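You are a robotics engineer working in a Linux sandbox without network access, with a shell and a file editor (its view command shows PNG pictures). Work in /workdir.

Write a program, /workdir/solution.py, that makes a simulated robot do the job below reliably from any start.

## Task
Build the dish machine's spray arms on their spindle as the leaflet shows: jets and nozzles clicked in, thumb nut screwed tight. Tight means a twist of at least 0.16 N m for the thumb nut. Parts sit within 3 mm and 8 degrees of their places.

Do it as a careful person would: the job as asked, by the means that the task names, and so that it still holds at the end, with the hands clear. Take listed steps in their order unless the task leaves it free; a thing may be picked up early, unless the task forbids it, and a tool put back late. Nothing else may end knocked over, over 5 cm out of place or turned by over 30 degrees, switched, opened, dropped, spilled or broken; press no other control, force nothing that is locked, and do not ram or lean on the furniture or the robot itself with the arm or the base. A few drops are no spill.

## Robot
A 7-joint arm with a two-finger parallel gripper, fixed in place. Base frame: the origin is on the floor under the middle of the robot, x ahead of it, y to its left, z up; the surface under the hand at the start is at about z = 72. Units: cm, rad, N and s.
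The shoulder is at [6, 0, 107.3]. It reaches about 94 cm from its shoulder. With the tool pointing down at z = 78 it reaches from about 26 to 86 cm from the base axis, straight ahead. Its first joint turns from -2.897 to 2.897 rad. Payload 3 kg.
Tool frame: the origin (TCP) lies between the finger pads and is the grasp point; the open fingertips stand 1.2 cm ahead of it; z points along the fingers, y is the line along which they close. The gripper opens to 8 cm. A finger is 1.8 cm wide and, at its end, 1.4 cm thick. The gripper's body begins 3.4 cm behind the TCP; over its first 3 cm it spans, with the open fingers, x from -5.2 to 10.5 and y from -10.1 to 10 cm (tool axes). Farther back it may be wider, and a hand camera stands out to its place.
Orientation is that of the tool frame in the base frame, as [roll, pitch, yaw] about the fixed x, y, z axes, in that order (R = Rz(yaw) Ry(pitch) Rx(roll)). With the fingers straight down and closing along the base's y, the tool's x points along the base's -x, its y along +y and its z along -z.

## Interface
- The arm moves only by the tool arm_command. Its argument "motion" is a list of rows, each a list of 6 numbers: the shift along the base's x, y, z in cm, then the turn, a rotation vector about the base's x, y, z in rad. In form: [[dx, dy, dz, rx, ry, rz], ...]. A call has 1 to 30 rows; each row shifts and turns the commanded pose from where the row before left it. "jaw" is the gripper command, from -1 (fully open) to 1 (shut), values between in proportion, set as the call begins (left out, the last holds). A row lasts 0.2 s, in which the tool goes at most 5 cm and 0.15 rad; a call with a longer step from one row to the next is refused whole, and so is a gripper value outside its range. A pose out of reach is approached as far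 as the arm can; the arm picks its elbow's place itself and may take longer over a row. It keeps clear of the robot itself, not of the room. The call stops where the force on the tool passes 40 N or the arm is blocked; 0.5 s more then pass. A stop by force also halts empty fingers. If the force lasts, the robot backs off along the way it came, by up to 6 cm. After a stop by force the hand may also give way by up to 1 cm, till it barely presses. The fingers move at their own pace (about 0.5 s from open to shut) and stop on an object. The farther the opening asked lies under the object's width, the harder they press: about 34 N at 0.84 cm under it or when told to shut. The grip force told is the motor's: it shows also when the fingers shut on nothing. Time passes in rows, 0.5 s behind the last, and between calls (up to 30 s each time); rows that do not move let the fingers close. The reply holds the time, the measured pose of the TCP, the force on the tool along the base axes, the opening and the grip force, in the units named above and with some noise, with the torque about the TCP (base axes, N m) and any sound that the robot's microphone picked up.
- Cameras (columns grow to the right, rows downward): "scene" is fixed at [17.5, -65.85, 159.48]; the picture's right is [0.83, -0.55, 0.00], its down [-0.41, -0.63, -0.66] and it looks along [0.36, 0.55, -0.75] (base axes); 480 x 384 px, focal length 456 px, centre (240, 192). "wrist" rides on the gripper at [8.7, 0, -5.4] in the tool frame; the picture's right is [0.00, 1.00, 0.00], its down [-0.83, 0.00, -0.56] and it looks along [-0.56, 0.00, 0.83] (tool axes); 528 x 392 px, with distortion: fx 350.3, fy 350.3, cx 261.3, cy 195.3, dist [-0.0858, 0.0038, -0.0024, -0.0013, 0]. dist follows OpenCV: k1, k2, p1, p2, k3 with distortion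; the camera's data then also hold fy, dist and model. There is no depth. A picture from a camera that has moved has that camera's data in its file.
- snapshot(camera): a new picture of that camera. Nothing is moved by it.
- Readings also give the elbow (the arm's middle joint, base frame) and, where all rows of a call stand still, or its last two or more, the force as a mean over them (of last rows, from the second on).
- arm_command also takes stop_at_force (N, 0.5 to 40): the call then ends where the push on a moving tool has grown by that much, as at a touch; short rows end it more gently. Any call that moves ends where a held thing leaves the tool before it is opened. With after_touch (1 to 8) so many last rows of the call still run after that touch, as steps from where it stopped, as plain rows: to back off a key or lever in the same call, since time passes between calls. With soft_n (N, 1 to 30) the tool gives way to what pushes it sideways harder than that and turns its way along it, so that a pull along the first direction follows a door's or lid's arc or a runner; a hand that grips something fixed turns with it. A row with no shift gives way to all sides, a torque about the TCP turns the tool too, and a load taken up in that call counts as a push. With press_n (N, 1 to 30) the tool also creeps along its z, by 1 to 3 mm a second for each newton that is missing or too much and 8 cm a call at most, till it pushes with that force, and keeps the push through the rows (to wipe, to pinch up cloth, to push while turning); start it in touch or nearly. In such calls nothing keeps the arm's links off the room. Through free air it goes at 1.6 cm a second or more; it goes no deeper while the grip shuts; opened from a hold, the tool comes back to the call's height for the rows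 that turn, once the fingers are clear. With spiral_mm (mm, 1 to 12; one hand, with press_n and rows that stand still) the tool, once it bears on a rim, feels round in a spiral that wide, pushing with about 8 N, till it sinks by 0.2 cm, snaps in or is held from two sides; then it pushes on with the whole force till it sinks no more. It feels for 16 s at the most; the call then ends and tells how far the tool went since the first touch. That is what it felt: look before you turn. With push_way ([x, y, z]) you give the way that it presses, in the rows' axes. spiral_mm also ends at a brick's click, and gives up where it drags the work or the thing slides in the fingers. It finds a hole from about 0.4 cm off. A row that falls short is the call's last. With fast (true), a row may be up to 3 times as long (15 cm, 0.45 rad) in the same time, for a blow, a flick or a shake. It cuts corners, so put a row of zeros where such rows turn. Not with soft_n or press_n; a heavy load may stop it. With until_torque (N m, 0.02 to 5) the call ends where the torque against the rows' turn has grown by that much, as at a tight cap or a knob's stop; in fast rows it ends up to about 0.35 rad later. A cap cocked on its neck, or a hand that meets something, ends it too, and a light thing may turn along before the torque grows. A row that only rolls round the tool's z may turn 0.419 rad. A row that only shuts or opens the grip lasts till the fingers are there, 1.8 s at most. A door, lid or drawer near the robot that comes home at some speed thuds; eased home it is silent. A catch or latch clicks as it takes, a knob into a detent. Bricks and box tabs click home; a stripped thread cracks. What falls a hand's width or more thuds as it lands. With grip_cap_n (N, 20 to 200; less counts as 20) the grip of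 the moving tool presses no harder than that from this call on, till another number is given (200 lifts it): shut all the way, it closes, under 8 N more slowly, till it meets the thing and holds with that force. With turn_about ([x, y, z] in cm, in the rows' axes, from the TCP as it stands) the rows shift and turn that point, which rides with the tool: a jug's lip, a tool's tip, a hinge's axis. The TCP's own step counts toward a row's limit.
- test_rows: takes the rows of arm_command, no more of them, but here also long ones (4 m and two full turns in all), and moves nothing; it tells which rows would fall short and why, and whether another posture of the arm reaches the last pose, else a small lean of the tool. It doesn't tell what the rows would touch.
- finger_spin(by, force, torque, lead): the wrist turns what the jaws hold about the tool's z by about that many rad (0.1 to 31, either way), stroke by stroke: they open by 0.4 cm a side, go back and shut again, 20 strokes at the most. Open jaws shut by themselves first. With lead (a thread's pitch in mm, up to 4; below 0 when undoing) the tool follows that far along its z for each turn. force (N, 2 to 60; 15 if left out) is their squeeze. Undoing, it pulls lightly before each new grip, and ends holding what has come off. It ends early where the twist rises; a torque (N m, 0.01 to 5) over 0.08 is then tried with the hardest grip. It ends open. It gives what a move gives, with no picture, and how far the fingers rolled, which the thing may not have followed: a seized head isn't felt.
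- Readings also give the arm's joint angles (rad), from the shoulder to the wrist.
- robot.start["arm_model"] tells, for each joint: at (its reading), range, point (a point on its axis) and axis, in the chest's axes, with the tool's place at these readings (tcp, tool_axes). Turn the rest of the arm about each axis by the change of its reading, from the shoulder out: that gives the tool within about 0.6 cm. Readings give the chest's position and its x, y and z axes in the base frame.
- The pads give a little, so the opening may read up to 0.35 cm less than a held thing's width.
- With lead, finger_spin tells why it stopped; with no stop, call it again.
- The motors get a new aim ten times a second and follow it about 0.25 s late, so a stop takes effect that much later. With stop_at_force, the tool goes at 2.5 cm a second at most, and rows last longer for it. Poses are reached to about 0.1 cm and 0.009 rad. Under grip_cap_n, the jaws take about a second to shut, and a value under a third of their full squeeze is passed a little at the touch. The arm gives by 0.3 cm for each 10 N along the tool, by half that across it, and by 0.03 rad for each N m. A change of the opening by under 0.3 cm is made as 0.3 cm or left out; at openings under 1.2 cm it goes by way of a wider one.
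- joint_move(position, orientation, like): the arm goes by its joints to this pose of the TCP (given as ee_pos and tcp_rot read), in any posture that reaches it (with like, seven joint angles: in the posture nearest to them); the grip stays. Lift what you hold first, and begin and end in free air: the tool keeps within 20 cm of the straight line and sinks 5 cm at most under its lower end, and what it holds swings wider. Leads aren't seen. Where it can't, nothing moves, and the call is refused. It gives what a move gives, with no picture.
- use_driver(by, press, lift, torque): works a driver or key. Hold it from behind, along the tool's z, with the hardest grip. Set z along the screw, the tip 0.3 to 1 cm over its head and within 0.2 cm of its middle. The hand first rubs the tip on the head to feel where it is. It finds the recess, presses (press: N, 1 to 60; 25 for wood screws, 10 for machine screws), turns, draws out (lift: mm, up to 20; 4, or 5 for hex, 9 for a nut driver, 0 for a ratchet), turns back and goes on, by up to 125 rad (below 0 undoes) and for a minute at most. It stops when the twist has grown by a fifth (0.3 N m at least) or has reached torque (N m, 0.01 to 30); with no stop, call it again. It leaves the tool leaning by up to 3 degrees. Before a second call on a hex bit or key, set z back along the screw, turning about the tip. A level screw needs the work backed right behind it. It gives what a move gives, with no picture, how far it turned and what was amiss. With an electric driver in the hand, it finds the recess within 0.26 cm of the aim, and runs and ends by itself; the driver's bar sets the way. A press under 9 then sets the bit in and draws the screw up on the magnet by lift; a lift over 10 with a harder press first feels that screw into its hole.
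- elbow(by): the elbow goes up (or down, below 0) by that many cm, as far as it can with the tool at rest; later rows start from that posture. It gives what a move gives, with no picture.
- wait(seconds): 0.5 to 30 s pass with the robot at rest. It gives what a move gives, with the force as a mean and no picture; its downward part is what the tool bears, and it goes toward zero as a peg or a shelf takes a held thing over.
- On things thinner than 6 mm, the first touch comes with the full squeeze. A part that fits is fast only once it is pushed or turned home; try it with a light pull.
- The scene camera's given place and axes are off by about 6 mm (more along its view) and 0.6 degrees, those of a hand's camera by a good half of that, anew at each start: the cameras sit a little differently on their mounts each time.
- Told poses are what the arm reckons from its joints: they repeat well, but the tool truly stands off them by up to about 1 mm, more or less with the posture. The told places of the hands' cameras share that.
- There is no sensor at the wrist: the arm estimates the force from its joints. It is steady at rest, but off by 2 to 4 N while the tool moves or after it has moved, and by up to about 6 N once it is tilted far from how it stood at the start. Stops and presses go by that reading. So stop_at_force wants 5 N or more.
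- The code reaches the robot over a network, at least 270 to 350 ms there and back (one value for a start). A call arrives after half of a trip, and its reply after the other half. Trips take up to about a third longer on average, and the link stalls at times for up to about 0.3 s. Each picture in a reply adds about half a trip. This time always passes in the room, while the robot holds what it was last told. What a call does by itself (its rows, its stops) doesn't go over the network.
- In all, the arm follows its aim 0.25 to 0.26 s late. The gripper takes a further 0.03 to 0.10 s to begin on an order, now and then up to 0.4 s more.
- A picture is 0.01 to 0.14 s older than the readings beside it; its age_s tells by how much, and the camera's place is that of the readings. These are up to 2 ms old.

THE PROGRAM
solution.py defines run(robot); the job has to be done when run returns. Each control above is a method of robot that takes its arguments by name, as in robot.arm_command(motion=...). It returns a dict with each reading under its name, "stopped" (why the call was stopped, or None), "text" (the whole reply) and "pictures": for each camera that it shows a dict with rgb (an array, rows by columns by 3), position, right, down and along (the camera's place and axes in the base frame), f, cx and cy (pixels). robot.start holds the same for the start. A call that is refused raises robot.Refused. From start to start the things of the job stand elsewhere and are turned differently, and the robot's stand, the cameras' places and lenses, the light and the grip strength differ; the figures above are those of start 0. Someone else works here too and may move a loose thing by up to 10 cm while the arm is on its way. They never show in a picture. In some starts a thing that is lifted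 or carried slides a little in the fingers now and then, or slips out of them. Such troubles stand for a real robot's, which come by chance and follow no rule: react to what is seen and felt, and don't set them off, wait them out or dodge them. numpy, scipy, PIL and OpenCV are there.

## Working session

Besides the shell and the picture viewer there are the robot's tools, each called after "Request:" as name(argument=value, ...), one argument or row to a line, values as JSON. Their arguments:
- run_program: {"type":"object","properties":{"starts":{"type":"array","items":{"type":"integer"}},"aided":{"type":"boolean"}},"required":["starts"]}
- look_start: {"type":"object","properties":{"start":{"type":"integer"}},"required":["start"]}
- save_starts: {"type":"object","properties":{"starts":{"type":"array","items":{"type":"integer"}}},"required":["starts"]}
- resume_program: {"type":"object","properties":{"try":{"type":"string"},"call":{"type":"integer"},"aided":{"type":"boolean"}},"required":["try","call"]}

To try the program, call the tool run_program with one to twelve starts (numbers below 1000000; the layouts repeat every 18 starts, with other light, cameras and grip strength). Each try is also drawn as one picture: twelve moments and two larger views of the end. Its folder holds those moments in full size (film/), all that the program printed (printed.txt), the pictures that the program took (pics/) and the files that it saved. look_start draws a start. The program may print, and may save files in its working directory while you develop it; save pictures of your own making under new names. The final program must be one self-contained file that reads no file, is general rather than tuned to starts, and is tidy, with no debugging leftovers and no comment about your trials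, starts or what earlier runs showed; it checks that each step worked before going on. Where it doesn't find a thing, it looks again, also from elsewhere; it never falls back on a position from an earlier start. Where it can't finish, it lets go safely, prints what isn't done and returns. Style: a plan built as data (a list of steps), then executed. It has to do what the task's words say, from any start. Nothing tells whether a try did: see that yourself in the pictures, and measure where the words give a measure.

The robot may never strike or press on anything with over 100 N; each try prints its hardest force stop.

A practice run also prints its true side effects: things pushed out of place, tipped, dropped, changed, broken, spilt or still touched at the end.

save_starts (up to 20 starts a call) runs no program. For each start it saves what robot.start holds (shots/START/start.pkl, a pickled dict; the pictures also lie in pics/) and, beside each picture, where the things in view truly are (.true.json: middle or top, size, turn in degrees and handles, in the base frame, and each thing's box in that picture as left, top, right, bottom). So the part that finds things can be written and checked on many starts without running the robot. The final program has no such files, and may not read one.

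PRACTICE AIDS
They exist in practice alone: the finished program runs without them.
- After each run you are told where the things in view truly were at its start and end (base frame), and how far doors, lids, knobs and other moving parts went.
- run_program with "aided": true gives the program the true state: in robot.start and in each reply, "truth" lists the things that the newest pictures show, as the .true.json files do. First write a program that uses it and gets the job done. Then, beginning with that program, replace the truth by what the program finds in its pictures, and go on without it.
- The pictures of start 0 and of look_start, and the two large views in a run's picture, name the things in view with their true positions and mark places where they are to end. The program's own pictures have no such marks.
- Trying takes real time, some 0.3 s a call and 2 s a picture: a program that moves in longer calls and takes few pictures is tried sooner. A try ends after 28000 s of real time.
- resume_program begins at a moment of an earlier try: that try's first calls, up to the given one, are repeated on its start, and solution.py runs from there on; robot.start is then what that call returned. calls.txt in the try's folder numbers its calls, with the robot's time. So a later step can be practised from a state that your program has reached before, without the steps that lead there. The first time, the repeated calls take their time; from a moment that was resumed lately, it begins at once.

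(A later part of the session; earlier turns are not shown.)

```bash
cd /workdir && cat src/f_job.py
```

```text
# --------------------------------------------------------------------- job

# Places of the hand for looking over the table: (distance, bearing from the middle of the work).
SWEEPS = [[(48, -27), (48, 0), (48, 27), (68, 24), (68, 0), (68, -24)],
          [(66, -48), (44, -54), (36, -18), (36, 18), (44, 54), (66, 48), (76, 14), (76, -14)]]
HOSTS = {"red jet": "wash arm", "blue jet": "wash arm", "nozzle": "rinse arm"}
FEELERS = [0 * X] + [0.14 * level(k * 60 * DEG) for k in (0, 3, 1, 4, 2, 5)]
LEAD_MM, TIGHT_NM = 1.25, 0.24


class Job:
    """The steps of the work. Each checks its result and raises Hitch if it has to be tried again."""

    def __init__(self, robot):
        self.hand, self.world = Hand(robot), World()
        self.planner = Planner(self.hand, self.world)
        scene = robot.start["pictures"]["scene"]
        eye, along = np.array(scene["position"]), np.array(scene["along"])
        self.ahead = bearing(eye + along * (TABLE - eye[2]) / along[2])
        self.held = None
        self.top = TABLE + BOSS
        self.ghosts = []
        self.searches = 0

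    @property
    def axis(self):
        return self.world.one("spindle").at[:3, 3]

    def on_spindle(self, height, heading=0.0):
        return pose((*self.axis[:2], height), spin(Z * heading))

    def move(self, goal):
        if self.held:
            self.hand.travel(goal, self.planner.obstacles(self.held.part), (self.held.part.shape, self.held.hold))
        else:
            self.hand.travel(goal, self.planner.obstacles() if self.world.all("leaflet") else None)

    # Looking

    def views_from(self, tools):
        """Pictures from those of the poses that the hand can get to."""
        views = []
        for tool in tools:
            with contextlib.suppress(Hitch):
                self.move(tool)
                views.append(self.hand.look())
        return views

    def views_of(self, points, distance):
        self.hand.open(OPEN)
        views = []
        for point in points:
            tool = self.planner.viewpoint(point, distance, views)
            views += self.views_from([] if tool is None else [tool])
        return views

    def sweep(self, places):
        """Pictures from high over the table; each search has them from a little elsewhere."""
        self.hand.open(OPEN)
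        aside = 9 * math.sin(2.4 * self.searches)
        headings = [self.ahead + (degrees + aside) * DEG for _, degrees in places]
        return self.views_from([pose(reach * level(heading) + Z * (TABLE + 32), hand_axes(heading, -15 * DEG))
                                for (reach, _), heading in zip(places, headings)])

    def survey(self):
        """Finds the camera's true place on the hand, the table and all things on it."""
        world, eye = self.world, self.hand.eye
        if not len(world.bare):
            views = self.sweep(SWEEPS[0])
            if not views:
                raise Hitch("the hand does not get over the table")
            calibrate(eye, views)
            for view in views:
                view.layers.clear()
            world.map_table(views)
            world.read(views, small=False)
            true_up(eye, views, [thing for thing in world.things if thing.kind != "leaflet"])
            world.read(views)
        self.search()

    def search(self):
        """Looks for what is missing: where it was last seen, round there, then all over the table."""
        world, last = self.world, self.world.last_seen
        rounds = [] if last is None else [[last, last], [last + 15 * level(k * math.pi / 2) for k in range(4)]]
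        for points in rounds:
            if world.missing():
                self._read(self.views_of(points, 33))
        for places in SWEEPS:
            if world.missing():
                self.searches += 1
                self._read(self.sweep(places))
        if world.missing():
            raise Hitch("not found: " + ", ".join(world.missing()))

    def _read(self, views):
        if views:
            self.world.map_table(views)
            if self.world.fitted():
                self.world.follow_arms(views)
            self.world.read(views)

    def study(self, part):
        """Looks at a loose part closely from several sides."""
        views = self.views_of([part.middle] * 3, 20 if part.small else 28)
        self.recognise(part, views)
        part.studied = True

    def recognise(self, part, views):
        if not self.world.recognise(part, views):
            self.world.lose(part, part.middle)
            raise Hitch(f"the {part.kind} is not where it was")

    def measure_spindle(self):
        """Finds the spindle's axis exactly, and from its bolts the heading that the wash arm is to have."""
        spindle = self.world.one("spindle")
        views = self.views_of([self.axis + 5 * Z] * 2, 24)
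        views = [view.without([thing for thing in self.world.things if thing.small]) for view in views]
        spindle.at = fit(views, SPINDLE, spindle.at, [0.5, 0.5, 0.02, 1e-3, 1e-3, 1e-3], FINE)
        if edge_score(views, SPINDLE, spindle.at) < 0.4:
            raise Hitch("the spindle does not show clearly")
        upright = bearing(self.world.one("leaflet").at[:3, 1])
        self.heading = max(upright + np.arange(-44, 45) * DEG,
                           key=lambda heading: edge_score(views, BOLTS, self.on_spindle(TABLE, heading)))
        spindle.at = self.on_spindle(TABLE, self.heading)

    # Taking and laying down

    def choose(self, kind):
        if kind in self.world.missing():
            self.search()
        return min(self.world.loose(kind), key=lambda part: norm(part.middle - self.hand.aim[:3, 3]))

    def plan_grip(self, part, to_fit, near=None):
        grip = to_fit and self.planner.grip(part, True, near=near)
        return grip or self.planner.grip(part, False, near=near)

    def take(self, part, to_fit=True):
        """Picks a part up: so that it can be fitted if that is asked and possible, else just to move it."""
        hand = self.hand
        grip = self.plan_grip(part, to_fit)
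        if grip is None or (part.shape is NUT and not part.studied):
            self.study(part)
            grip = self.plan_grip(part, to_fit)
        views = []
        for lift in (10, 3.5, 3.5, 3.5):
            if grip is None:
                raise Hitch(f"there is no way to grip the {part.kind}")
            hand.open(max(grip.opening, hand.opening) if lift > 5 else grip.opening)
            self.move(shifted(grip.tool, Z * lift))
            views.append(hand.look())
            if self.world.fitted():
                self.world.follow_arms(views[-1:])
            self.recognise(part, views)
            before, grip = grip.tool, self.plan_grip(part, to_fit, grip.tool)
            if grip and lift < 5 and norm(turn_between(before, grip.tool)) < 0.3:
                break
        else:
            raise Hitch(f"no grip on the {part.kind} holds good on a closer look")
        hand.open(grip.opening)
        hand.line(shifted(grip.tool, Z * 3))
        if not hand.feel(grip.tool, 8) and hand.measured[2, 3] > grip.tool[2, 3] + 0.25:
            raise Hitch(f"the fingers met something on their way to the {part.kind}")
        hand.open(0)
        if not -0.5 < hand.gap - grip.width < 0.25:
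            hand.open(grip.opening)
            raise Hitch(f"the fingers did not close on the {part.kind} as they should")
        self.held = grip
        slip = apply(inv(hand.measured), grip.tool[:3, 3])
        grip.hold = shifted(grip.hold, slip * (1, 0, 1))
        hand.rise(5, 1.0)
        self.look_at_hold()

    def check_hold(self):
        if self.hand.gap < self.held.width - 0.6:
            part, self.held = self.held.part, None
            self.world.lose(part, self.hand.measured[:3, 3])
            raise Hitch(f"the {part.kind} has slipped out of the fingers")

    def look_at_hold(self):
        """Measures how the part lies in the fingers now; gives the picture and the part as it shows there."""
        view = self.hand.look()
        self.check_hold()
        held = self.held
        held.part.score, held.hold = fit_held(view, held.part.shape, held.hold)
        return view, Thing(held.part.kind, view.tool @ held.hold)

    def let_go(self, play=1.2):
        self.hand.open(self.held.width + play)
        self.held = None

    def lay(self):
        """Lays the held part on a bare place of the table, from where it is easy to fit."""
        hand, held = self.hand, self.held
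        part = held.part
        tool = self.planner.spot(held, self.ghosts)
        if tool is None:
            raise Hitch(f"there is no place to lay the {part.kind}")
        self.move(shifted(tool, Z * 4))
        self.look_at_hold()
        cost, laid = laying(part.shape, held.hold, held.width)
        if cost < np.inf:
            tool = pose((*tool[:2, 3], 0), spin(Z * bearing(np.cross(tool[:3, 1], Z)))) @ laid
        hand.line(shifted(tool, Z * 2))
        hand.feel(tool, 6, 0.2)
        part.at, part.studied = at_rest(part.shape, hand.measured @ held.hold), False
        self.let_go()
        hand.rise(6)

    def fetch(self, kind):
        """Gets a part of a kind into the hand so that it can be fitted, by way of the table if need be."""
        for _ in range(4):
            if self.held is None:
                self.take(self.choose(kind))
            held = self.held
            across = abs(held.hold[1, 2]) < 0.3
            if held.part.kind == kind and across and fitting_cost(held.part.shape, held.hold, lenient=0.2)[0] < np.inf:
                return held
            self.lay()
        raise Hitch(f"the {kind} does not come to lie so that it can be fitted")

    def make_room(self):
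        """Picks the headings at which the arms are filled, and moves the parts away that they would cover."""
        world = self.world
        if not self.ghosts:
            self.ghosts = self.planner.working_arms()
        for kind in ("red jet", "blue jet", "spacer", "rinse arm", "nozzle", "washer", "nut"):
            ghosts = self.ghosts[:2 if kind in ("nozzle", "washer", "nut") else 1]
            while True:
                if self.held:
                    self.lay()
                self.search()
                covered = [part for part in world.loose(kind) if norm((part.middle - self.axis)[:2]) < 32
                           and self.planner.grip(part, True, ghosts) is None]
                if not covered:
                    break
                self.take(covered[0], to_fit=False)

    # Fitting

    def thread(self, kind):
        """Slips a ring or an arm over the spindle and lets it down onto the stack."""
        hand, world = self.hand, self.world
        held = self.fetch(kind)
        part, spins, heading = held.part, ROUND, 0.0
        if part.shape.sockets:
            ghost = next(ghost for ghost in self.ghosts if ghost.kind == kind)
            spins, heading = (0, math.pi), bearing(ghost.at[:3, 0])
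        found = self.planner.seating(held, self.on_spindle(TABLE + TIP - 0.5, heading), spins)
        if found is None:
            self.lay()
            raise Hitch(f"the {kind} can't be brought over the spindle as it is held")
        tool = self.over_tip(found[1])
        obstacles = self.planner.obstacles(part)
        depth = TABLE + TIP - self.top
        depth = next((down - 0.1 for down in np.arange(1.0, depth, 0.1)
                      if obstacles.body(shifted(tool, -down * Z)) < 0.3
                      or obstacles.fingers(shifted(tool, -down * Z), held.width + 1) < 0.05), depth)
        if not self.feel_in(tool, depth, min(depth - 0.15, TIP - SHOULDER + 0.5)):
            hand.line(shifted(tool, 1.5 * Z))
            raise Hitch(f"the {kind} caught on the spindle")
        self.check_hold()
        heading = bearing((hand.measured @ held.hold)[:3, 0])
        self.let_go()
        part.at, part.rest, part.fitted = self.on_spindle(self.top, heading), self.top, True
        hand.line(shifted(tool, 3 * Z))
        hand.open(OPEN)
        view = hand.look()
        world.follow_arms([view])
        at = fit([view], part.shape, part.at, [0.1, 0.1, 0.5, 0.03, 0.03, 0.05], FINE)
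        part.score = agreement([view], part.shape, at, part.colour)
        self.top += part.shape.high[2]

    def feel_in(self, tool, depth, enough):
        """Lowers the held part by depth, feeling round where it catches; False unless it sinks by enough."""
        hand = self.hand
        for aside in FEELERS:
            start = shifted(tool, aside)
            if aside.any():
                hand.line(shifted(start, Z * min(0.3, hand.measured[2, 3] + 0.25 - tool[2, 3])), 0.5)
            hand.feel(shifted(start, -depth * Z), 8, 0.2)
            self.check_hold()
            if hand.measured[2, 3] < tool[2, 3] - enough:
                return True
        return False

    def over_tip(self, tool):
        """Brings the held part just over the spindle's tip; gives the pose at which it meets the tip."""
        hand, held, spindle = self.hand, self.held, self.world.one("spindle")
        tool = aligned(tool, held.hold, self.on_spindle(TABLE + TIP))
        self.move(shifted(tool, Z * 2.2))
        view, shown = self.look_at_hold()
        views = [view.without([shown] + self.world.fitted())]
        at = fit(views, SPINDLE, spindle.at, [0.03, 0.03, 0.02, 1e-3, 1e-3, 1e-3], FINE[1:])
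        print("   spindle here", at[:3, 3] - spindle.at[:3, 3], edge_score(views, SPINDLE, at))
        tool = aligned(tool, held.hold, shifted(at, Z * TIP))
        hand.line(shifted(tool, Z * 0.7), 1.0)
        return tool

    def plug(self, kind, reach):
        """Clicks a jet or a nozzle into the socket at this reach along its arm."""
        hand, world = self.hand, self.world
        arm, sink = world.one(HOSTS[kind]), TIPPING * abs(reach)
        held = self.fetch(kind)
        part = held.part

        def seat():
            return arm.at @ pose((reach, 0, arm.shape.seat))

        def sight():
            view, shown = self.look_at_hold()
            world.follow_arms([view], [shown])
        tool = None
        for back, up in ((1.5, 7.0), (2.5, 2.8)):
            found = self.planner.seating(held, seat(), sink=sink)
            if found is None:
                self.lay()
                raise Hitch(f"the socket for the {kind} is out of reach")
            tool = found[1]
            self.move(shifted(tool, Z * up - back * unit(tool[:3, 2] * (1, 1, 0))))
            sight()
        tool = aligned(tool, held.hold, seat())
        stem = -part.shape.low[2]
        hand.line(shifted(tool, Z * (stem + 1.0)), 1.5)
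        hand.line(shifted(tool, Z * (stem + 0.3)), 0.5)
        hand.heard = ""
        for force in (6, 14, 22, 30, 36):
            hand.feel(shifted(tool, -Z * (sink + 1.0)), force, 0.12)
            if "snap" in hand.heard:
                break
        self.check_hold()
        self.let_go()
        hand.aim = hand.measured
        hand.line(shifted(tool, Z * 2.8), 0.7)
        hand.line(shifted(tool, Z * 3.2 - 2.5 * unit(tool[:3, 2] * (1, 1, 0))))
        part.at, part.host, part.fitted = seat(), arm, True
        view = hand.look()
        world.follow_arms([view])
        part.score = agreement([view], part.shape, part.at, part.colour)

    def screw(self):
        """Starts the nut on the thread and turns it tight."""
        hand = self.hand
        held = self.fetch("nut")
        found = self.planner.seating(held, self.on_spindle(TABLE + TIP - 0.5))
        if found is None:
            raise Hitch("the nut can't be brought over the spindle")
        tool = self.over_tip(found[1])
        hand.feel(shifted(tool, -0.6 * Z), 5, 0.08)
        for _ in range(4):
            reply = hand.call("finger_spin", by=31, force=15, torque=TIGHT_NM, lead=LEAD_MM)
            hand.look()
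            if reply["stopped"]:
                break
        hand.aim, part = hand.measured, held.part
        self.let_go(2.0)
        part.at, part.fitted = self.on_spindle(self.top), True
        hand.rise(4)
        hand.open(OPEN)
        self.world.follow_arms([hand.look()])

    def turn(self, arm, angle):
        hand = self.hand
        way = self.planner.turning(arm, angle)
        if way is None:
            raise Hitch(f"there is no room to turn the {arm.kind}")
        width = 2 * arm.shape.solids[1].high[1]
        hand.open(width + 1.6)
        self.move(shifted(way[0], 5 * Z))
        if not hand.feel(way[0], 8):
            raise Hitch(f"the fingers met something on their way to the {arm.kind}")
        hand.open(0)
        hand.glide(way[1:])
        hand.open(width + 1.6)
        self.world.place(arm, nudged(arm.at, np.r_[0, 0, 0, Z * angle], self.axis))
        hand.rise(8)

    def cross_arms(self):
        """Turns the arms to the headings that the leaflet shows."""
        for _ in range(6):
            self.world.follow_arms(self.views_of([self.axis + 8 * Z], 30))
            arms = [self.world.one("rinse arm"), self.world.one("wash arm")]
            turns = [wrap(self.heading + offset - bearing(arm.at[:3, 0]), math.pi)
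                     for arm, offset in zip(arms, (math.pi / 2, 0))]
            todo = [(arm, turn) for arm, turn in zip(arms, turns) if abs(turn) > 2.5 * DEG]
            if not todo:
                return
            self.turn(*todo[-1])
        raise Hitch("the arms do not stay crossed")

    def recover(self):
        """Gets the hand clear after a hitch."""
        hand = self.hand
        hand.aim = hand.measured
        with contextlib.suppress(Hitch):
            if self.held:
                self.check_hold()
        with contextlib.suppress(Hitch):
            hand.rise(4)


PLAN = [
    ("find the parts", Job.survey),
    ("measure the spindle", Job.measure_spindle),
    ("clear the space round the spindle", Job.make_room),
    ("bearing on the spindle", Job.thread, "bearing"),
    ("wash arm on the spindle", Job.thread, "wash arm"),
    ("first blue jet in an inner socket", Job.plug, "blue jet", 6.5),
    ("second blue jet in an inner socket", Job.plug, "blue jet", -6.5),
    ("first red jet in an outer socket", Job.plug, "red jet", -12.5),
    ("second red jet in an outer socket", Job.plug, "red jet", 12.5),
    ("spacer on the spindle", Job.thread, "spacer"),
    ("rinse arm on the spindle", Job.thread, "rinse arm"),
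    ("first nozzle in the rinse arm", Job.plug, "nozzle", 5.5),
    ("second nozzle in the rinse arm", Job.plug, "nozzle", -5.5),
    ("third nozzle in the rinse arm", Job.plug, "nozzle", -11.0),
    ("fourth nozzle in the rinse arm", Job.plug, "nozzle", 11.0),
    ("washer on the spindle", Job.thread, "washer"),
    ("thumb nut screwed tight", Job.screw),
    ("arms crossed", Job.cross_arms),
]
TRIES = 4


def run(robot):
    job = Job(robot)
    for index, (name, action, *arguments) in enumerate(PLAN):
        for _ in range(TRIES):
            try:
                action(job, *arguments)
                break
            except Hitch as hitch:
                print(f"{name}: {hitch}")
                job.recover()
        else:
            print("Not done: " + "; ".join(step[0] for step in PLAN[index:]))
            return
    print("The spray arms are built.")
```

```bash
cd /workdir && cat tmp/dev_tail.py tmp/build.py tmp/dv.py tmp/ed.py tmp/lg.sh tmp/pics.py tmp/p1.py
```

```text
# ===== dev tail =====
import sys as _sys, pickle as _pk, time as _time, traceback as _tb
np.set_printoptions(suppress=True, linewidth=220, precision=2)
_NAME={'arm bearing':'bearing','arm spacer':'spacer','thrust washer':'washer','rinse nozzle':'nozzle','thumb nut':'nut','nozzle rack':'rack','jet rack':'rack','spray arm leaflet':'leaflet'}
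class _S: gap=8; depth=0; n=0; truth=None; job=None; out=None
def _log(*a): print('  '*_S.depth+' '.join(str(x) for x in a))
def _tr(thing,at=None):
    c=[t for t in (_S.truth or []) if _NAME.get(t['name'],t['name'])==thing.kind]
    m=thing.middle if at is None else apply(at,thing.shape.middle)
    s=f'{thing.kind}@{m} tilt={tilt_of(thing.at if at is None else at)/DEG:.0f} s={thing.score:.2f}'
    if thing.shape.sockets: s+=f' yaw={bearing((thing.at if at is None else at)[:3,0])/DEG:.1f}'
    if not c: return s
    t=min(c,key=lambda t:norm(m-t['centre']))
    return s+f" | err={m-t['centre']} ttilt={t['tilt']} tyaw={t['yaw']}"
class _Proxy:
    def __init__(s,r): s._r=r; s.start=r.start; s.Refused=r.Refused
    def __getattr__(s,name):
        def f(**k):
            _S.n+=1
            r=getattr(s._r,name)(**k)
            extra=[l[:230] for l in r['text'].split('\n') if not l.startswith(('time','ee_pos','tcp_rot','contact','moment','finger_gap','grasp_f','joint','elbow:','chest','mean force','truth'))]
            if name=='snapshot':
                _S.truth=r.get('truth')
                if SAVE: _pk.dump(dict(pic=r['pictures']['wrist'],gap=_S.gap,truth=_S.truth),open(f'v{_S.n:03d}.pkl','wb'))
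                _log(f'#{_S.n} snapshot')
            else:
                _S.gap=r['finger_gap']
                kk={a:(len(b) if a=='motion' else round(b,2)) for a,b in k.items()}
                _log(f"#{_S.n} {name[:6]} {kk} t={r['time']} p={r['ee_pos']} F={r['contact_force']} gap={r['finger_gap']}",(f"M={r['moment']}" if name=='finger_spin' else ''),(r['stopped'] or '')[:200],extra or '')
            return r
        return f
def _wrap(cls,name,after=None):
    f=getattr(cls,name)
    def g(self,*a,**k):
        t=_time.process_time()
        if cls is Job: _log('>',name,*[_tr(x) if isinstance(x,Thing) else x for x in a if not isinstance(x,(np.ndarray,list))]); _S.depth+=1
        try:
            r=f(self,*a,**k)
            if after: _log('=',name,after(self,r,*a),f'({_time.process_time()-t:.1f}s)')
            return r
        except Hitch as h:
            if cls is Job: _log('!! HITCH',name,h)
            raise
        finally:
            if cls is Job: _S.depth-=1
    setattr(cls,name,g); g.__name__=name
def _hold(h): return f'o={h[:3,3]} pitch={hand_pitch(h)/DEG:.1f} y={h[1,2]:.2f}'
def _tool(T): return 'None' if T is None else f'{T[:3,3]} head={bearing(np.cross(T[:3,1],Z))/DEG:.0f} pitch={math.atan2(-T[2,0],-T[2,2])/DEG:.0f}'
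def _last(s,r,*a): return '; '.join(_tr(t) for t in s.world.fitted() if t.kind==(a[0] if a else 'nut'))
_wrap(Job,'survey',lambda s,r:'\n'.join(_tr(t) for t in s.world.things))
_wrap(Job,'measure_spindle',lambda s,r:f'{s.axis} heading {s.heading/DEG:.1f} leaflet {bearing(s.world.one("leaflet").at[:3,1])/DEG:.1f}')
for _n in ('make_room','take','lay','study','turn','cross_arms','recover'): _wrap(Job,_n)
for _n in ('thread','plug','screw'): _wrap(Job,_n,_last)
_wrap(Job,'_read',lambda s,r,*a:s.world.missing())
_wrap(Job,'look_at_hold',lambda s,r:_hold(s.held.hold)+' '+_tr(s.held.part,r[1].at))
_wrap(World,'recognise',lambda s,r,t,v:f'{r} '+_tr(t))
_wrap(World,'follow_arms',lambda s,r,*a:'; '.join(_tr(t) for t in s.fitted() if t.shape.sockets))
_wrap(Job,'plan_grip',lambda s,r,*a:r and f'{_tool(r.tool)} {_hold(r.hold)} c={r.cost:.1f} w={r.width} op={r.opening:.1f}')
_wrap(Planner,'spot',lambda s,r,*a:_tool(r))
_wrap(Planner,'working_arms',lambda s,r:[round(bearing(t.at[:3,0])/DEG) for t in r])
DEV_HOOK
PLAN=[(n,getattr(Job,f.__name__),*a) for n,f,*a in PLAN]
def _checkpoint(i,f):
    def g(job,*a):
        _S.job=job
        st={k:v for k,v in job.__dict__.items() if k not in('hand','planner')}
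        class P(_pk.Pickler):
            def reducer_override(s,o):
                if type(o).__name__ in('Thing','World','Grip','Eye'): return (dict,(),None,None,iter([('__cls',type(o).__name__)]+list(o.__dict__.items())))
                return NotImplemented
        P(open(f'ck{_S.n:03d}.pkl','wb')).dump((i,st,job.hand.eye,job.hand.aim,job.hand.opening))
        _log(f'===== step {i} {PLAN[i][0]} after call {_S.n} cpu={_time.process_time():.0f}')
        return f(job,*a)
    return g
PLAN=[(n,_checkpoint(i,f),*a) for i,(n,f,*a) in enumerate(PLAN)]
def _revive(o,memo):
    if id(o) in memo: return memo[id(o)]
    if isinstance(o,dict) and '__cls' in o:
        x=memo[id(o)]=object.__new__(globals()[o['__cls']]); x.__dict__.update({k:_revive(v,memo) for k,v in o.items() if k!='__cls'}); return x
    if isinstance(o,dict): return {k:_revive(v,memo) for k,v in o.items()}
    if isinstance(o,list): return [_revive(v,memo) for v in o]
    if isinstance(o,tuple): return tuple(_revive(v,memo) for v in o)
    return o
_run=run
def run(robot):
    global PLAN
    out=_sys.stdout; _sys.stdout=open('log.txt','w',buffering=1); _S.depth=0; _S.n=0
    try:
        if RESUME:
            import base64
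            i,st,eye,aim,op=_revive(_pk.loads(base64.b64decode(RESUME)),{})
            def init(self,robot):
                self.__dict__.update(st); self.hand=Hand(robot); self.hand.eye=eye; self.hand.aim=aim; self.hand.opening=op; self.planner=Planner(self.hand,self.world)
            Job.__init__=init; _S.n=RESUME_N
            full=PLAN; PLAN=[(n,(lambda *a:None) if k<i else f,*a) for k,(n,f,*a) in enumerate(full)]
        _run(_Proxy(robot))
    except Exception:
        print('CRASH',_tb.format_exc())
    _sys.stdout.close(); _sys.stdout=out
    L=open('log.txt').read().split('\n')
    print('\n'.join([l[:150] for l in L if any(l.startswith(p[0]+':') for p in PLAN)][:12]+[l[:200] for l in L[-(8 if any(l.startswith('CRASH') for l in L) else 2):]]))
"""usage: build.py [final] | [dev] [save] [resume runs/X/ckNNN.pkl] [hook file]"""
import sys,glob,base64,re
a=sys.argv[1:]
s=''.join(open(f).read() for f in sorted(glob.glob('/workdir/src/[a-z]_*.py')))
if 'final' not in a:
    r=a[a.index('resume')+1] if 'resume' in a else None
    s+=f"\nSAVE={'save' in a}\nRESUME={base64.b64encode(open(r,'rb').read()) if r else None!r}\nRESUME_N={int(re.findall(r'ck(\d+)',r)[0]) if r else 0}\n"
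    s+=open('/workdir/tmp/dev_tail.py').read().replace('DEV_HOOK',open(a[a.index('hook')+1]).read() if 'hook' in a else '')
compile(s,'solution.py','exec')
open('/workdir/solution.py','w').write(s); print(len(s.split('\n')),'lines')
import sys,glob,pickle,time,os
sys.path.insert(0,'/workdir/tmp')
from sheet import sheet
for _f in sorted(glob.glob('/workdir/src/[a-z]_*.py')): exec(compile(open(_f).read(),_f,'exec'))
np.set_printoptions(suppress=True,linewidth=200,precision=3)
RUNS=sorted(glob.glob('/workdir/runs/00[89]_*'))
def load(f,eye):
    d=pickle.load(open(f,'rb')); v=View(d['pic'],8. if d['gap']>7.8 else d['gap'],eye); v.d=d; v.rgb=d['pic']['rgb']; return v
def overlay(v,items,centre=None,half=60,s=4,gamma=1,dots=True):
    if centre is None: centre=v.project(apply(items[0][1],items[0][0].middle))
    hw=np.array([half,half] if np.isscalar(half) else half)
    M=np.array([[s,0,s*(hw[0]-centre[0])],[0,s,s*(hw[1]-centre[1])]],float)
    im=cv2.warpAffine(np.ascontiguousarray(v.rgb[:,:,::-1]),M,(int(2*hw[0]*s),int(2*hw[1]*s)),flags=cv2.INTER_CUBIC)
    im=(255*(im/255.)**gamma).astype('u1')
    for sh,T in items:
        _,px,n,o=v.contour(sh,inv(v.camera)@T)
        for p,oo in zip(px@M[:,:2].T+M[:,2],o):
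            if dots: cv2.circle(im,(int(p[0]*4),int(p[1]*4)),4,(0,255,255) if oo else (255,0,255),-1,cv2.LINE_AA,2)
    return im
NAME={'arm bearing':'bearing','arm spacer':'spacer','thrust washer':'washer','rinse nozzle':'nozzle','thumb nut':'nut','nozzle rack':'rack','jet rack':'rack','spray arm leaflet':'leaflet'}
def truth_poses(t):
    k=NAME.get(t['name'],t['name']); sh=KINDS[k][0]; c=np.array(t['centre'],float); yaw=t['yaw']*DEG; tilt=t['tilt']*DEG
    if k=='rack': return k,[pose((c[0],c[1],72),spin(Z*yaw))]
    if k=='leaflet': return k,[pose(c,spin(Z*yaw))]
    Rs=[spin(Z*yaw)] if t['tilt']==0 else [tipped(yaw+j*np.pi/2,tilt) for j in range(4)]
    return k,[pose(c-R@sh.middle,R) for R in Rs]
def world(i):
    eye=Eye(); eye.mount,eye.white,eye.table,th,bare=pickle.load(open(f'/workdir/tmp/w{i}.pkl','rb'))
    w=World(); w.things=[Thing(*t) for t in th]; w.bare=bare; w.rim=cv2.convexHull(bare.astype('f4'))
    return w,[load(f'{RUNS[i]}/s{j}.pkl',eye) for j in range(6)],pickle.load(open(RUNS[i]+'/truth.pk','rb'))
def _revive(o,memo):
    if id(o) in memo: return memo[id(o)]
    if isinstance(o,dict) and '__cls' in o:
        x=memo[id(o)]=object.__new__(globals()[o['__cls']]); x.__dict__.update({k:_revive(v,memo) for k,v in o.items() if k!='__cls'}); return x
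    if isinstance(o,dict): return {k:_revive(v,memo) for k,v in o.items()}
    if isinstance(o,list): return [_revive(v,memo) for v in o]
    if isinstance(o,tuple): return tuple(_revive(v,memo) for v in o)
    return o
def rdir(n): return glob.glob(f'/workdir/runs/{n}*')[0]
def ck(run,n):
    """latest checkpoint at or before call n -> (state, eye)"""
    f=[f for f in sorted(glob.glob(rdir(run)+'/ck*.pkl')) if int(f[-7:-4])<=n][-1]
    i,st,eye,aim,op=_revive(pickle.load(open(f,'rb')),{}); return st,eye
def vw(run,n,eye=None): return load(f'{rdir(run)}/v{n:03d}.pkl',eye or ck(run,n)[1])
def sub(path, old, new, count=1):
    s=open(path).read()
    assert old in s, (path, old)
    open(path,'w').write(s.replace(old,new,count))
def cut(path, start, end, new):
    s=open(path).read(); i=s.index(start); j=s.index(end,i) if end else len(s)
    open(path,'w').write(s[:i]+new+s[j:])
A,B,C,D,E,F=['/workdir/src/'+n for n in ('a_shapes.py','b_vision.py','c_world.py','d_arm.py','e_plan.py','f_job.py')]
#!/bin/bash
# lg.sh run from to : compact log view
sed -n "${2:-1},${3:-\$}p" /workdir/runs/$1*/log.txt | grep -v '> plan_grip\|> look_at_hold\|snapshot\|'"'jaw'"'.*NOPE' | sed -e 's/^ *//' -e "s/arm_co //" -e "s/'//g" -e 's/motion: /m/' -e 's/stop_at_force: /saf/' -e 's/the force on the tool changed.*of\b//' -e 's/: the force on the tool changed[^[]*//' -e 's/  */ /g' -e 's/ t=[0-9.]*//' | cut -c1-${W:-200}
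exec(open('tmp/dv.py').read())
ns=[int(a) for a in sys.argv[2:]]
sheet([vw(sys.argv[1],n).rgb[:,:,::-1] for n in ns],3,'tmp/a.png',ns)
exec(open('tmp/dv.py').read())
st,L=pickle.load(open('runs/010_start0/q.pkl','rb'))
class Rb: start=st
def one(i):
    w,V,T=world(i); hand=Hand(Rb); pl=Planner(hand,w); sp=w.one('spindle'); s=f'{i}: r={norm(sp.at[:2,3]):.0f} '; t0=time.time()
    if i==0: n=w.one('nut'); n.at=upended(NUT,n.at)
    b=bearing(sp.middle); res=[]
    hold=pose((-1.158,0,.818),hand_axes(0,SIDEWAYS).T)
    for off in (45,-45,30,-30,60,-60):
        A=Thing('wash arm',pose(sp.at[:3,3]+Z*4.5,spin(Z*(b+off*DEG))),fitted=True); B=Thing('rinse arm',pose(sp.at[:3,3]+Z*9.1,spin(Z*(b+(off+90)*DEG))),fitted=True)
        c=0
        for arm,ex in((A,[A]),(B,[A,B])):
            ob=pl.obstacles(w.one('wash arm'),extra=ex)
            for x in arm.shape.sockets:
                f=pl.seating(hold,2.1,arm.at@pose((x,0,arm.shape.seat-.05*abs(x))) if 0 else arm.at@pose((x,0,arm.shape.seat)),ob); c+=f[0] if f else 99
        res.append((round(c,1),off,A,B))
    s+=str([r[0] for r in res]); _,off,A,B=min(res,key=lambda r:r[0])
    for th in w.things:
        if th.shape.band is None: continue
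        ex={'bearing':[],'wash arm':[],'red jet':[A],'blue jet':[A],'spacer':[A],'rinse arm':[A]}.get(th.kind,[A,B])
        g=pl.grip(th,True,ex)
        if g is None:
            g2=pl.grip(th,False); s+=f' | {th.kind} r={norm(th.middle[:2]):.0f} d={norm((th.middle-sp.middle)[:2]):.0f} t={tilt_of(th.at)/DEG:.0f} STAGE '
            if g2 is None: s+='!!NONE'; continue
            hand.aim=g2.tool; t=pl.spot(th,g2.hold,g2.width,ex)
            s+=f'c{g2.cost:.1f} w{g2.width:.1f} ->'+(f'{tilt_of(t@g2.hold)/DEG:.0f} {norm((t-g2.tool)[:2,3]):.0f}cm' if t is not None else '!!NOSPOT')
        elif g.cost>2.6 or g.opening<g.width+1: s+=f' | {th.kind} c{g.cost:.1f} o{g.opening-g.width:.1f}'
    return s+f' t={time.time()-t0:.0f}'
if __name__=='__main__':
    import multiprocessing as mp
    cv2.setNumThreads(1)
    with mp.Pool(2) as p:
        for s in p.imap(one,[int(a) for a in sys.argv[1:]] or range(18)): print(s,flush=True)
```

```bash
cd /workdir && ls runs/015_start3 | head -80; ls runs/014_start3 | head -20; ls runs/015_start3/film; cat tmp/mc.py; cat tmp/sheet.py; W=190 tmp/lg.sh 015 | sed -n 1,400p | grep -n "=====" 
```

```text
calls.txt
ck170.pkl
ck198.pkl
ck224.pkl
ck251.pkl
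ck278.pkl
ck298.pkl
ck329.pkl
ck376.pkl
ck402.pkl
ck434.pkl
ck463.pkl
ck493.pkl
ck501.pkl
ck510.pkl
ck512.pkl
ck514.pkl
film
film.png
log.txt
pics
printed.txt
solution.py
v173.pkl
v176.pkl
v182.pkl
v187.pkl
v189.pkl
v198.pkl
v202.pkl
v205.pkl
v211.pkl
v213.pkl
v215.pkl
v224.pkl
v229.pkl
v232.pkl
v238.pkl
v240.pkl
v242.pkl
v251.pkl
v254.pkl
v257.pkl
v263.pkl
v265.pkl
v268.pkl
v278.pkl
v281.pkl
v284.pkl
v290.pkl
v292.pkl
v298.pkl
v301.pkl
v304.pkl
v310.pkl
v312.pkl
v329.pkl
v333.pkl
v336.pkl
v342.pkl
v344.pkl
v352.pkl
v356.pkl
v362.pkl
v364.pkl
v366.pkl
v376.pkl
v380.pkl
v383.pkl
v389.pkl
v392.pkl
v394.pkl
v402.pkl
v407.pkl
v410.pkl
v416.pkl
v420.pkl
v422.pkl
v434.pkl
v437.pkl
calls.txt
ck000.pkl
ck013.pkl
ck018.pkl
ck068.pkl
ck080.pkl
ck130.pkl
ck150.pkl
ck170.pkl
ck243.pkl
ck316.pkl
ck389.pkl
film
film.png
log.txt
pics
printed.txt
solution.py
v003.pkl
v005.pkl
00_0s.png
01_69s.png
02_96s.png
03_141s.png
04_202s.png
05_285s.png
06_357s.png
07_493s.png
08_685s.png
09_897s.png
10_998s.png
11_1123s.png
"""model calibration: mc.py kind run[,run..]; uses logged recognise / look_at_hold views"""
exec(open('tmp/dv.py').read())
import re
def groups(run,kinds):
    out=[];cur=None;n=0
    for l in open(rdir(run)+'/log.txt'):
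        m=re.search(r'#(\d+) snapshot',l)
        if m: n=int(m[1])
        if '> take' in l: cur=[]
        m=re.search(r'= recognise True (.*?)@\[(.*?)\]',l)
        if m and m[1] in kinds and cur is not None:
            cur.append(n); mid=np.array(m[2].split(),float); kind=m[1]
        if '= look_at_hold' in l and cur:
            out.append((run,kind,mid,cur[-2:],n)); cur=None
    return out
def one(g):
    run,kind,mid,ns,nh=g; st,eye=ck(run,nh); V=[vw(run,n,eye) for n in ns]
    th=st['world'].identify(V,kind,mid); vh=vw(run,nh,eye)
    t=min((t for t in V[-1].d['truth'] if NAME.get(t['name'],t['name'])==kind),key=lambda t:norm(mid-t['centre']))
    _,hold=fit_held(vh,th.shape,inv(vh.tool)@shifted(th.at,Z*5))
    return [V,th.at,t],[[vh],vh.tool@hold,None]
if __name__=='__main__':
    kinds=sys.argv[1].split(','); sh=KINDS[kinds[0]][0]
    G=[g for r in sys.argv[2].split(',') for g in groups(r,kinds)]
    seen=set(); G=[g for g in G if (k:=(g[0],tuple((g[2]/4).round()))) not in seen and not seen.add(k)][:int(sys.argv[3]) if len(sys.argv)>3 else 14]
    D=[d for g in G for d in one(g)]; print(len(D))
    L=sh.solids[0]; prof=L.profile.copy(); bore=L.bore; marks=[(norm(m.rims[0,0,:2]),m.rims[0,0,2]) for m in sh.solids[1:]]
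    P=np.vstack([prof]+([[bore,prof[0,1]],[bore,prof[-1,1]]] if bore else [])+marks); P0=P.copy()
    def make(P):
        k=len(prof); return Shape(Lathe(P[:k],bore=P[k:k+2,0].mean() if bore else 0,step=L.step),*[Mark.circle(r,z*Z) for r,z in P[k+2*bool(bore):]],band=sh.band)
    for it in range(5):
        s=make(P); H=np.eye(P.size)/.03**2; gq=H@(P0-P).ravel()*.2; cnt=np.zeros(len(P))
        for d in D:
            V,T,t=d; T=d[1]=fit(V,s,T,[.3]*3+[.1]*3,FINE[1:]); rows=[]
            for v in V:
                C_=inv(v.camera)@T; pts,px,n,o=v.contour(s,C_); off,con=v.search(px,n,2.5); w=ramp(con,3,14)/(1+(off/.8)**2)
                rz=np.c_[norm(pts[:,:2],axis=1),pts[:,2]]; dist=norm(rz[:,None]-P,axis=2); W=(dist<.012)*1.
                for j in np.where(W.sum(1)==0)[0]:
                    a=np.argmin([dist[j,k]+dist[j,k+1]-norm(P[k]-P[k+1]) for k in range(len(prof)-1)]); u=dist[j,a]/(dist[j,a]+dist[j,a+1]); W[j,a],W[j,a+1]=1-u,u
                f=lambda q:((v.pixels(apply(C_,q))-px)*n).sum(1)/1e-3
                Jr=f(pts+1e-3*unit(pts*(1,1,0))); Jz=f(pts+1e-3*Z); Js=np.stack([W*Jr[:,None],W*Jz[:,None]],-1).reshape(len(pts),-1)
                Jp=np.array([f(pts+1e-3*e) for e in np.eye(3)]+[f(pts+1e-3*np.cross(e,pts)) for e in np.eye(3)[:2]]).T
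                rows.append((Js,Jp,off,w)); cnt+=W.T@w
            Js,Jp,off,w=[np.concatenate(x) for x in zip(*rows)]
            A_=Jp.T*w@Jp+np.eye(5)*1e-2; B_=Js.T*w@Jp; K=B_@inv(A_)
            H+=Js.T*w@Js-K@B_.T; gq+=Js.T*w@off-K@(Jp.T*w@off)
        P=P+np.linalg.solve(H,gq).reshape(P.shape)*.9
        errs=np.array([apply(T,sh.middle)-t['centre'] for V,T,t in D if t])
        print(it,np.mean([edge_score(V,s,T) for V,T,t in D]).round(3),'err',errs.mean(0),errs.std(0))
    print(np.c_[P0,P,cnt.round()])
    s=make(P); sheet([overlay(V[-1],[(s,T)],half=int(sh.reach*36)+6,s=160/(sh.reach*36+6),gamma=.7) for V,T,t in D[:10]],5,'tmp/a.png')
import pickle,cv2,numpy as np,sys
def sheet(ims,cols,out,labels=None):
    h=max(i.shape[0] for i in ims); w=max(i.shape[1] for i in ims)
    rows=(len(ims)+cols-1)//cols
    S=np.zeros((rows*h,cols*w,3),np.uint8)
    for k,i in enumerate(ims):
        y,x=k//cols*h,k%cols*w
        S[y:y+i.shape[0],x:x+i.shape[1]]=i
        if labels: cv2.putText(S,str(labels[k]),(x+3,y+14),0,.5,(0,255,255),1)
    cv2.imwrite(out,S)
1:===== step 5 first blue jet in an inner socket after call 170 cpu=1
40:===== step 6 second blue jet in an inner socket after call 198 cpu=6
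77:===== step 7 first red jet in an outer socket after call 224 cpu=11
115:===== step 8 second red jet in an outer socket after call 251 cpu=15
153:===== step 9 spacer on the spindle after call 278 cpu=20
183:===== step 10 rinse arm on the spindle after call 298 cpu=26
224:===== step 11 first nozzle in the rinse arm after call 329 cpu=31
290:===== step 12 second nozzle in the rinse arm after call 376 cpu=44
327:===== step 13 third nozzle in the rinse arm after call 402 cpu=51
370:===== step 14 fourth nozzle in the rinse arm after call 434 cpu=56
```

View /workdir/start0/pics/000_scene.png

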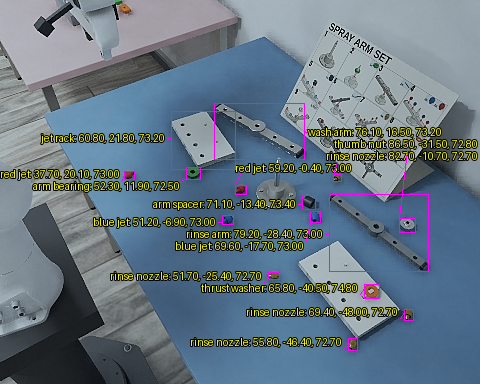

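```bash
cd /workdir && W=170 tmp/lg.sh 015 | sed -n 327,412p
```

```text
===== step 13 third nozzle in the rinse arm after call 402 cpu=51
> plug nozzle -11.0
> take nozzle@[ 51.13 -57.84 72.49] tilt=94 s=0.73 | err=[13.03 -0.74 -0.31] ttilt=90 tyaw=-151.0
= plan_grip [ 51.84 -58.34 73.46] head=145 pitch=10 o=[-1.05 0. 1.14] pitch=-83.7 y=0.00 c=2.6 w=1.48 op=3.0 (0.1s)
#403 {m1, jaw: 0.26} p=[60.21, -23.06, 86.61] F=[3.0, -1.2, 1.7] gap=2.95 
#404 {m30} p=[53.97, -50.17, 86.6] F=[3.5, 0.0, 1.0] gap=2.95 
#405 {m13} p=[52.07, -58.22, 83.41] F=[2.5, 0.9, 0.9] gap=2.95 
#406 {m3} p=[51.86, -58.34, 83.5] F=[0.1, -0.5, 1.7] gap=2.95 
= follow_arms wash arm@[ 61.44 -16.12 77.69] tilt=0 s=0.08 yaw=16.3 | err=[ 0.04 -0.12 -0.01] ttilt=0 tyaw=16.0; rinse arm@[ 61.38 -16.05 82.02] tilt=0 s=0.08 yaw=106.1 |
= recognise True nozzle@[ 50.98 -57.57 72.5 ] tilt=92 s=0.79 | err=[-0.22 0.03 -0.2 ] ttilt=90 tyaw=144.0 (0.4s)
= plan_grip [ 51.61 -58.02 73.42] head=145 pitch=5 o=[-1.05 -0. 0.99] pitch=-86.6 y=-0.00 c=2.5 w=1.48 op=3.0 (0.1s)
#408 {m1, jaw: 0.26} p=[51.86, -58.34, 83.5] F=[0.1, -0.5, 1.7] gap=2.95 
#409 {m6} p=[51.59, -57.95, 76.94] F=[2.9, -0.6, 0.6] gap=2.95 
= follow_arms wash arm@[ 61.44 -16.12 77.69] tilt=0 s=0.08 yaw=16.3 | err=[ 0.04 -0.12 -0.01] ttilt=0 tyaw=16.0; rinse arm@[ 61.38 -16.05 82.02] tilt=0 s=0.08 yaw=106.1 |
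= recognise True nozzle@[ 51.13 -57.68 72.75] tilt=90 s=0.79 | err=[-0.07 -0.08 0.05] ttilt=90 tyaw=144.0 (0.9s)
= plan_grip [ 51.74 -58.12 73.43] head=144 pitch=5 o=[-1.05 -0. 0.77] pitch=-85.1 y=-0.00 c=1.6 w=1.48 op=3.0 (0.1s)
#411 {m1, jaw: 0.26} p=[51.59, -57.95, 76.93] F=[2.8, -0.7, 0.6] gap=2.95 
#412 {m3} p=[51.73, -58.09, 76.48] F=[1.7, 0.4, 0.0] gap=2.95 
#413 {m11, saf8} p=[51.73, -58.09, 73.42] F=[2.9, -0.6, 1.5] gap=2.95 
#414 {m1, jaw: 1.0} p=[51.73, -58.09, 73.43] F=[2.8, -0.7, 1.5] gap=1.39 
#415 {m7} p=[51.72, -58.07, 78.44] F=[1.2, -0.4, 2.6] gap=1.39 
= look_at_hold o=[-1.02 -0. 0.77] pitch=-84.9 y=-0.00 nozzle@[ 51.1 -57.71 77.75] tilt=90 s=0.54 | err=[-0. -0.01 -0.05] ttilt=90 tyaw=66.0 (0.2s)
#417 {m30} p=[59.42, -39.11, 90.49] F=[2.0, 0.6, 1.6] gap=1.39 
#418 {m16} p=[63.84, -28.45, 90.53] F=[3.5, 3.0, 0.7] gap=1.37 
#419 {m3} p=[63.6, -28.65, 90.52] F=[4.3, 0.5, 1.7] gap=1.36 
= look_at_hold o=[-1.24 -0. 1.02] pitch=-62.5 y=-0.00 nozzle@[ 63.85 -28. 89.48] tilt=22 s=0.52 | err=[-0.05 -0.1 -0.32] ttilt=0 tyaw=-116.0 (0.2s)
= follow_arms wash arm@[ 61.41 -16.11 77.66] tilt=0 s=0.65 yaw=16.2 | err=[ 0.01 -0.11 -0.04] ttilt=0 tyaw=16.0; rinse arm@[ 61.41 -16.13 82.05] tilt=0 s=0.53 yaw=106.4 |
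#421 {m10} p=[64.57, -29.51, 86.77] F=[2.3, 3.5, 1.8] gap=1.36 
= look_at_hold o=[-1.23 -0. 1.02] pitch=-62.4 y=-0.00 nozzle@[ 64.52 -29.25 85.56] tilt=0 s=0.51 | err=[-0.08 -0.15 -0.24] ttilt=23 tyaw=-94.0 (0.2s)
= follow_arms wash arm@[ 61.39 -16.13 77.66] tilt=0 s=0.64 yaw=16.1 | err=[-0.01 -0.13 -0.04] ttilt=0 tyaw=16.0; rinse arm@[ 61.41 -16.06 82.04] tilt=0 s=0.64 yaw=106.5 |
#423 {m4} p=[64.52, -26.92, 85.83] F=[2.9, 1.1, 3.4] gap=1.36 
#424 {m4} p=[64.52, -26.89, 85.09] F=[3.4, 1.2, 0.4] gap=1.36 
#425 {m26, saf6} p=[64.58, -26.9, 83.68] F=[2.6, 0.9, 3.5] gap=1.36 stopped in row 16["stopped in row 16: the force on the tool changed by as much as was asked; the comma
#426 {m14, saf14} p=[64.61, -26.79, 83.46] F=[0.7, 4.1, 7.8] gap=1.39 stopped in row 10["stopped in row 10: the force on the tool changed by as much as was asked; the com
#427 {m13, saf22} p=[64.53, -26.81, 82.85] F=[0.7, 11.3, 23.0] gap=1.39 
#428 {m2, saf30} p=[64.53, -26.81, 82.84] F=[0.8, 11.3, 22.8] gap=1.39 
#429 {m2, saf36} p=[64.53, -26.8, 82.84] F=[0.8, 11.4, 22.8] gap=1.39 
#430 {m1, jaw: 0.33} p=[64.57, -26.8, 83.14] F=[4.1, 0.3, 1.3] gap=2.67 
#431 {m8} p=[64.42, -27.17, 85.67] F=[2.5, 2.6, 1.1] gap=2.67 
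#432 {m3} p=[64.54, -26.97, 86.76] F=[1.2, 1.7, 1.5] gap=2.67 
#433 {m3} p=[64.59, -29.41, 87.15] F=[2.3, 2.4, 2.0] gap=2.67 
= follow_arms wash arm@[ 61.4 -16.13 77.67] tilt=0 s=0.61 yaw=16.2 | err=[ 0. -0.13 -0.03] ttilt=0 tyaw=16.0; rinse arm@[ 61.44 -16.07 82.06] tilt=0 s=0.58 yaw=104.9 | er
= plug nozzle@[ 60.03 -10.75 82.82] tilt=0 s=0.54 | err=[-0.07 -0.05 -0.18] ttilt=4 tyaw=-178.0; nozzle@[ 64.26 -26.7 82.81] tilt=0 s=0.36 | err=[-0.14 -0.5 -0.29] ttilt=
===== step 14 fourth nozzle in the rinse arm after call 434 cpu=56
> plug nozzle 11.0
> take nozzle@[ 38.09 -56.93 72.73] tilt=90 s=0.56 | err=[-0.01 0.17 -0.07] ttilt=90 tyaw=-151.0
= plan_grip [ 37.72 -56.28 73.41] head=-60 pitch=5 o=[-1.05 0. 0.77] pitch=-85.0 y=-0.00 c=1.6 w=1.48 op=3.0 (0.1s)
#435 {m1, jaw: 0.26} p=[64.59, -29.4, 87.15] F=[2.3, 2.3, 2.0] gap=2.98 
#436 {m17} p=[37.65, -56.26, 83.41] F=[2.0, -0.4, 1.2] gap=2.98 
= follow_arms wash arm@[ 61.4 -16.13 77.67] tilt=0 s=0.08 yaw=16.2 | err=[ 0. -0.13 -0.03] ttilt=0 tyaw=16.0; rinse arm@[ 61.44 -16.07 82.06] tilt=0 s=0.08 yaw=104.9 | er
= recognise True nozzle@[ 38.1 -57.14 72.67] tilt=88 s=0.80 | err=[-0. -0.04 -0.13] ttilt=90 tyaw=-151.0 (0.5s)
= plan_grip [ 37.73 -56.48 73.42] head=-61 pitch=5 o=[-1.05 0. 0.85] pitch=-83.1 y=0.00 c=1.6 w=1.48 op=3.0 (0.1s)
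#438 {m1, jaw: 0.26} p=[37.65, -56.25, 83.41] F=[2.0, -0.4, 1.3] gap=2.98 
#439 {m6} p=[37.7, -56.42, 76.88] F=[1.2, -0.9, 2.8] gap=2.98 
= follow_arms wash arm@[ 61.4 -16.13 77.67] tilt=0 s=0.08 yaw=16.2 | err=[ 0. -0.13 -0.03] ttilt=0 tyaw=16.0; rinse arm@[ 61.44 -16.07 82.06] tilt=0 s=0.08 yaw=104.9 | er
= recognise True nozzle@[ 38.09 -57.12 72.71] tilt=89 s=0.79 | err=[-0.01 -0.02 -0.09] ttilt=90 tyaw=-151.0 (0.8s)
= plan_grip [ 37.72 -56.47 73.4 ] head=-61 pitch=5 o=[-1.05 0. 0.78] pitch=-83.8 y=0.00 c=1.6 w=1.48 op=3.0 (0.1s)
#441 {m1, jaw: 0.26} p=[37.7, -56.42, 76.89] F=[1.1, -0.9, 2.7] gap=2.98 
#442 {m3} p=[37.72, -56.42, 76.4] F=[2.5, -0.5, 2.4] gap=2.98 
#443 {m11, saf8} p=[37.69, -56.46, 73.34] F=[1.0, -1.6, 2.4] gap=2.98 
#444 {m1, jaw: 1.0} p=[37.69, -56.46, 73.35] F=[1.3, -1.0, 1.9] gap=1.39 
#445 {m7} p=[37.69, -56.41, 78.43] F=[2.9, -2.2, -0.1] gap=1.39 
= look_at_hold o=[-1.07 -0. 0.73] pitch=-83.9 y=-0.00 nozzle@[ 38.06 -57.09 77.76] tilt=89 s=0.57 | err=[-0.04 -0.09 -0.04] ttilt=90 tyaw=-151.0 (0.2s)
#447 {m30} p=[50.66, -22.46, 90.55] F=[2.0, -4.7, 2.6] gap=1.39 
#448 {m16} p=[57.97, -3.33, 90.56] F=[3.2, -7.4, 1.0] gap=1.39 
= look_at_hold o=[-1.06 -0. 0.73] pitch=-84.2 y=-0.00 nozzle@[58.12 -3.96 89.74] tilt=0 s=0.51 | err=[-0.08 -0.06 -0.06] ttilt=1 tyaw=-64.0 (0.3s)
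= follow_arms wash arm@[ 61.38 -16.03 77.67] tilt=0 s=0.59 yaw=16.2 | err=[-0.02 -0.03 -0.03] ttilt=0 tyaw=16.0; rinse arm@[ 61.43 -15.99 82.04] tilt=0 s=0.53 yaw=104.8 |
#450 {m6} p=[57.7, -2.32, 86.33] F=[2.9, -4.8, 3.5] gap=1.39 
= look_at_hold o=[-1.05 -0. 0.73] pitch=-84.4 y=0.00 nozzle@[57.82 -2.92 85.51] tilt=0 s=0.43 | err=[-0.08 -0.02 -0.09] ttilt=1 tyaw=-64.0 (0.2s)
= follow_arms wash arm@[ 61.39 -16.03 77.66] tilt=0 s=0.55 yaw=16.3 | err=[-0.01 -0.03 -0.04] ttilt=0 tyaw=16.0; rinse arm@[ 61.45 -16. 82. ] tilt=0 s=0.50 yaw=104.8 | er
#452 {m4} p=[58.33, -4.75, 85.31] F=[1.4, -5.0, 1.8] gap=1.39 
#453 {m4} p=[58.35, -4.74, 84.64] F=[2.2, -5.5, 2.3] gap=1.39 
#454 {m26, saf6} p=[58.4, -4.76, 83.68] F=[2.9, -5.6, 5.4] gap=1.39 stopped in row 11["stopped in row 11: the force on the tool changed by as much as was asked; the comma
#455 {m19, saf14} p=[58.46, -4.72, 83.59] F=[1.6, -3.7, 6.3] gap=1.39 stopped in row 7["stopped in row 7: the force on the tool changed by as much as was asked; the comma
#456 {m18, saf22} p=[58.46, -4.68, 82.71] F=[0.7, -3.1, 12.6] gap=1.39 stopped in row 17["stopped in row 17: the force on the tool changed by as much as was asked; the co
#457 {m11, saf30} p=[58.52, -4.68, 82.33] F=[-2.2, 0.5, 35.8] gap=1.39 
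#458 {m2, saf36} p=[58.53, -4.68, 82.33] F=[-2.0, 0.5, 35.7] gap=1.39 
#459 {m1, jaw: 0.33} p=[58.49, -4.67, 82.82] F=[2.3, -4.8, 1.4] gap=2.69 
#460 {m7} p=[58.35, -4.94, 84.77] F=[2.3, -6.5, 2.3] gap=2.69 [heard: thud]
#461 {m3} p=[58.55, -4.77, 86.33] F=[2.9, -5.3, 2.3] gap=2.69 
#462 {m3} p=[57.86, -2.4, 86.77] F=[2.0, -7.4, 2.5] gap=2.69 
= follow_arms wash arm@[ 61.41 -16.06 77.66] tilt=0 s=0.56 yaw=16.1 | err=[-0.09 -0.06 -0.04] ttilt=0 tyaw=16.0; rinse arm@[ 61.47 -16.11 82.04] tilt=0 s=0.49 yaw=108.0 |
= plug nozzle@[ 59.77 -10.87 82.8 ] tilt=0 s=0.54 | err=[-0.13 0.03 -0.3 ] ttilt=5 tyaw=-175.0; nozzle@[ 64.86 -26.56 82.79] tilt=0 s=0.36 | err=[-0.04 -0.16 -0.21] ttilt
===== step 15 washer on the spindle after call 463 cpu=62
> thread washer
> take washer@[ 51.37 -42.69 74.6 ] tilt=3 s=0.81 | err=[-0.13 -0.09 -0.2 ] ttilt=0 tyaw=-56.0
```

```bash
cd /workdir && export OMP_NUM_THREADS=1 OPENBLAS_NUM_THREADS=1 && python tmp/pics.py 015 364 366 376 420 422 434 452 454 463 2>&1 | tail -3; ls runs/015_start3/v4*
```

```text
  File "<string>", line 44, in vw
  File "<string>", line 8, in load
FileNotFoundError: [Errno 2] No such file or directory: '/workdir/runs/015_start3/v452.pkl'
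runs/015_start3/v402.pkl
runs/015_start3/v407.pkl
runs/015_start3/v410.pkl
runs/015_start3/v416.pkl
runs/015_start3/v420.pkl
runs/015_start3/v422.pkl
runs/015_start3/v434.pkl
runs/015_start3/v437.pkl
runs/015_start3/v440.pkl
runs/015_start3/v446.pkl
runs/015_start3/v449.pkl
runs/015_start3/v451.pkl
runs/015_start3/v463.pkl
runs/015_start3/v466.pkl
runs/015_start3/v469.pkl
runs/015_start3/v475.pkl
runs/015_start3/v477.pkl
runs/015_start3/v495.pkl
```

```bash
cd /workdir && export OMP_NUM_THREADS=1 OPENBLAS_NUM_THREADS=1 && python tmp/pics.py 015 364 366 376 420 422 434 449 451 463 2>&1 | tail -3
```

```text
(no output)
```

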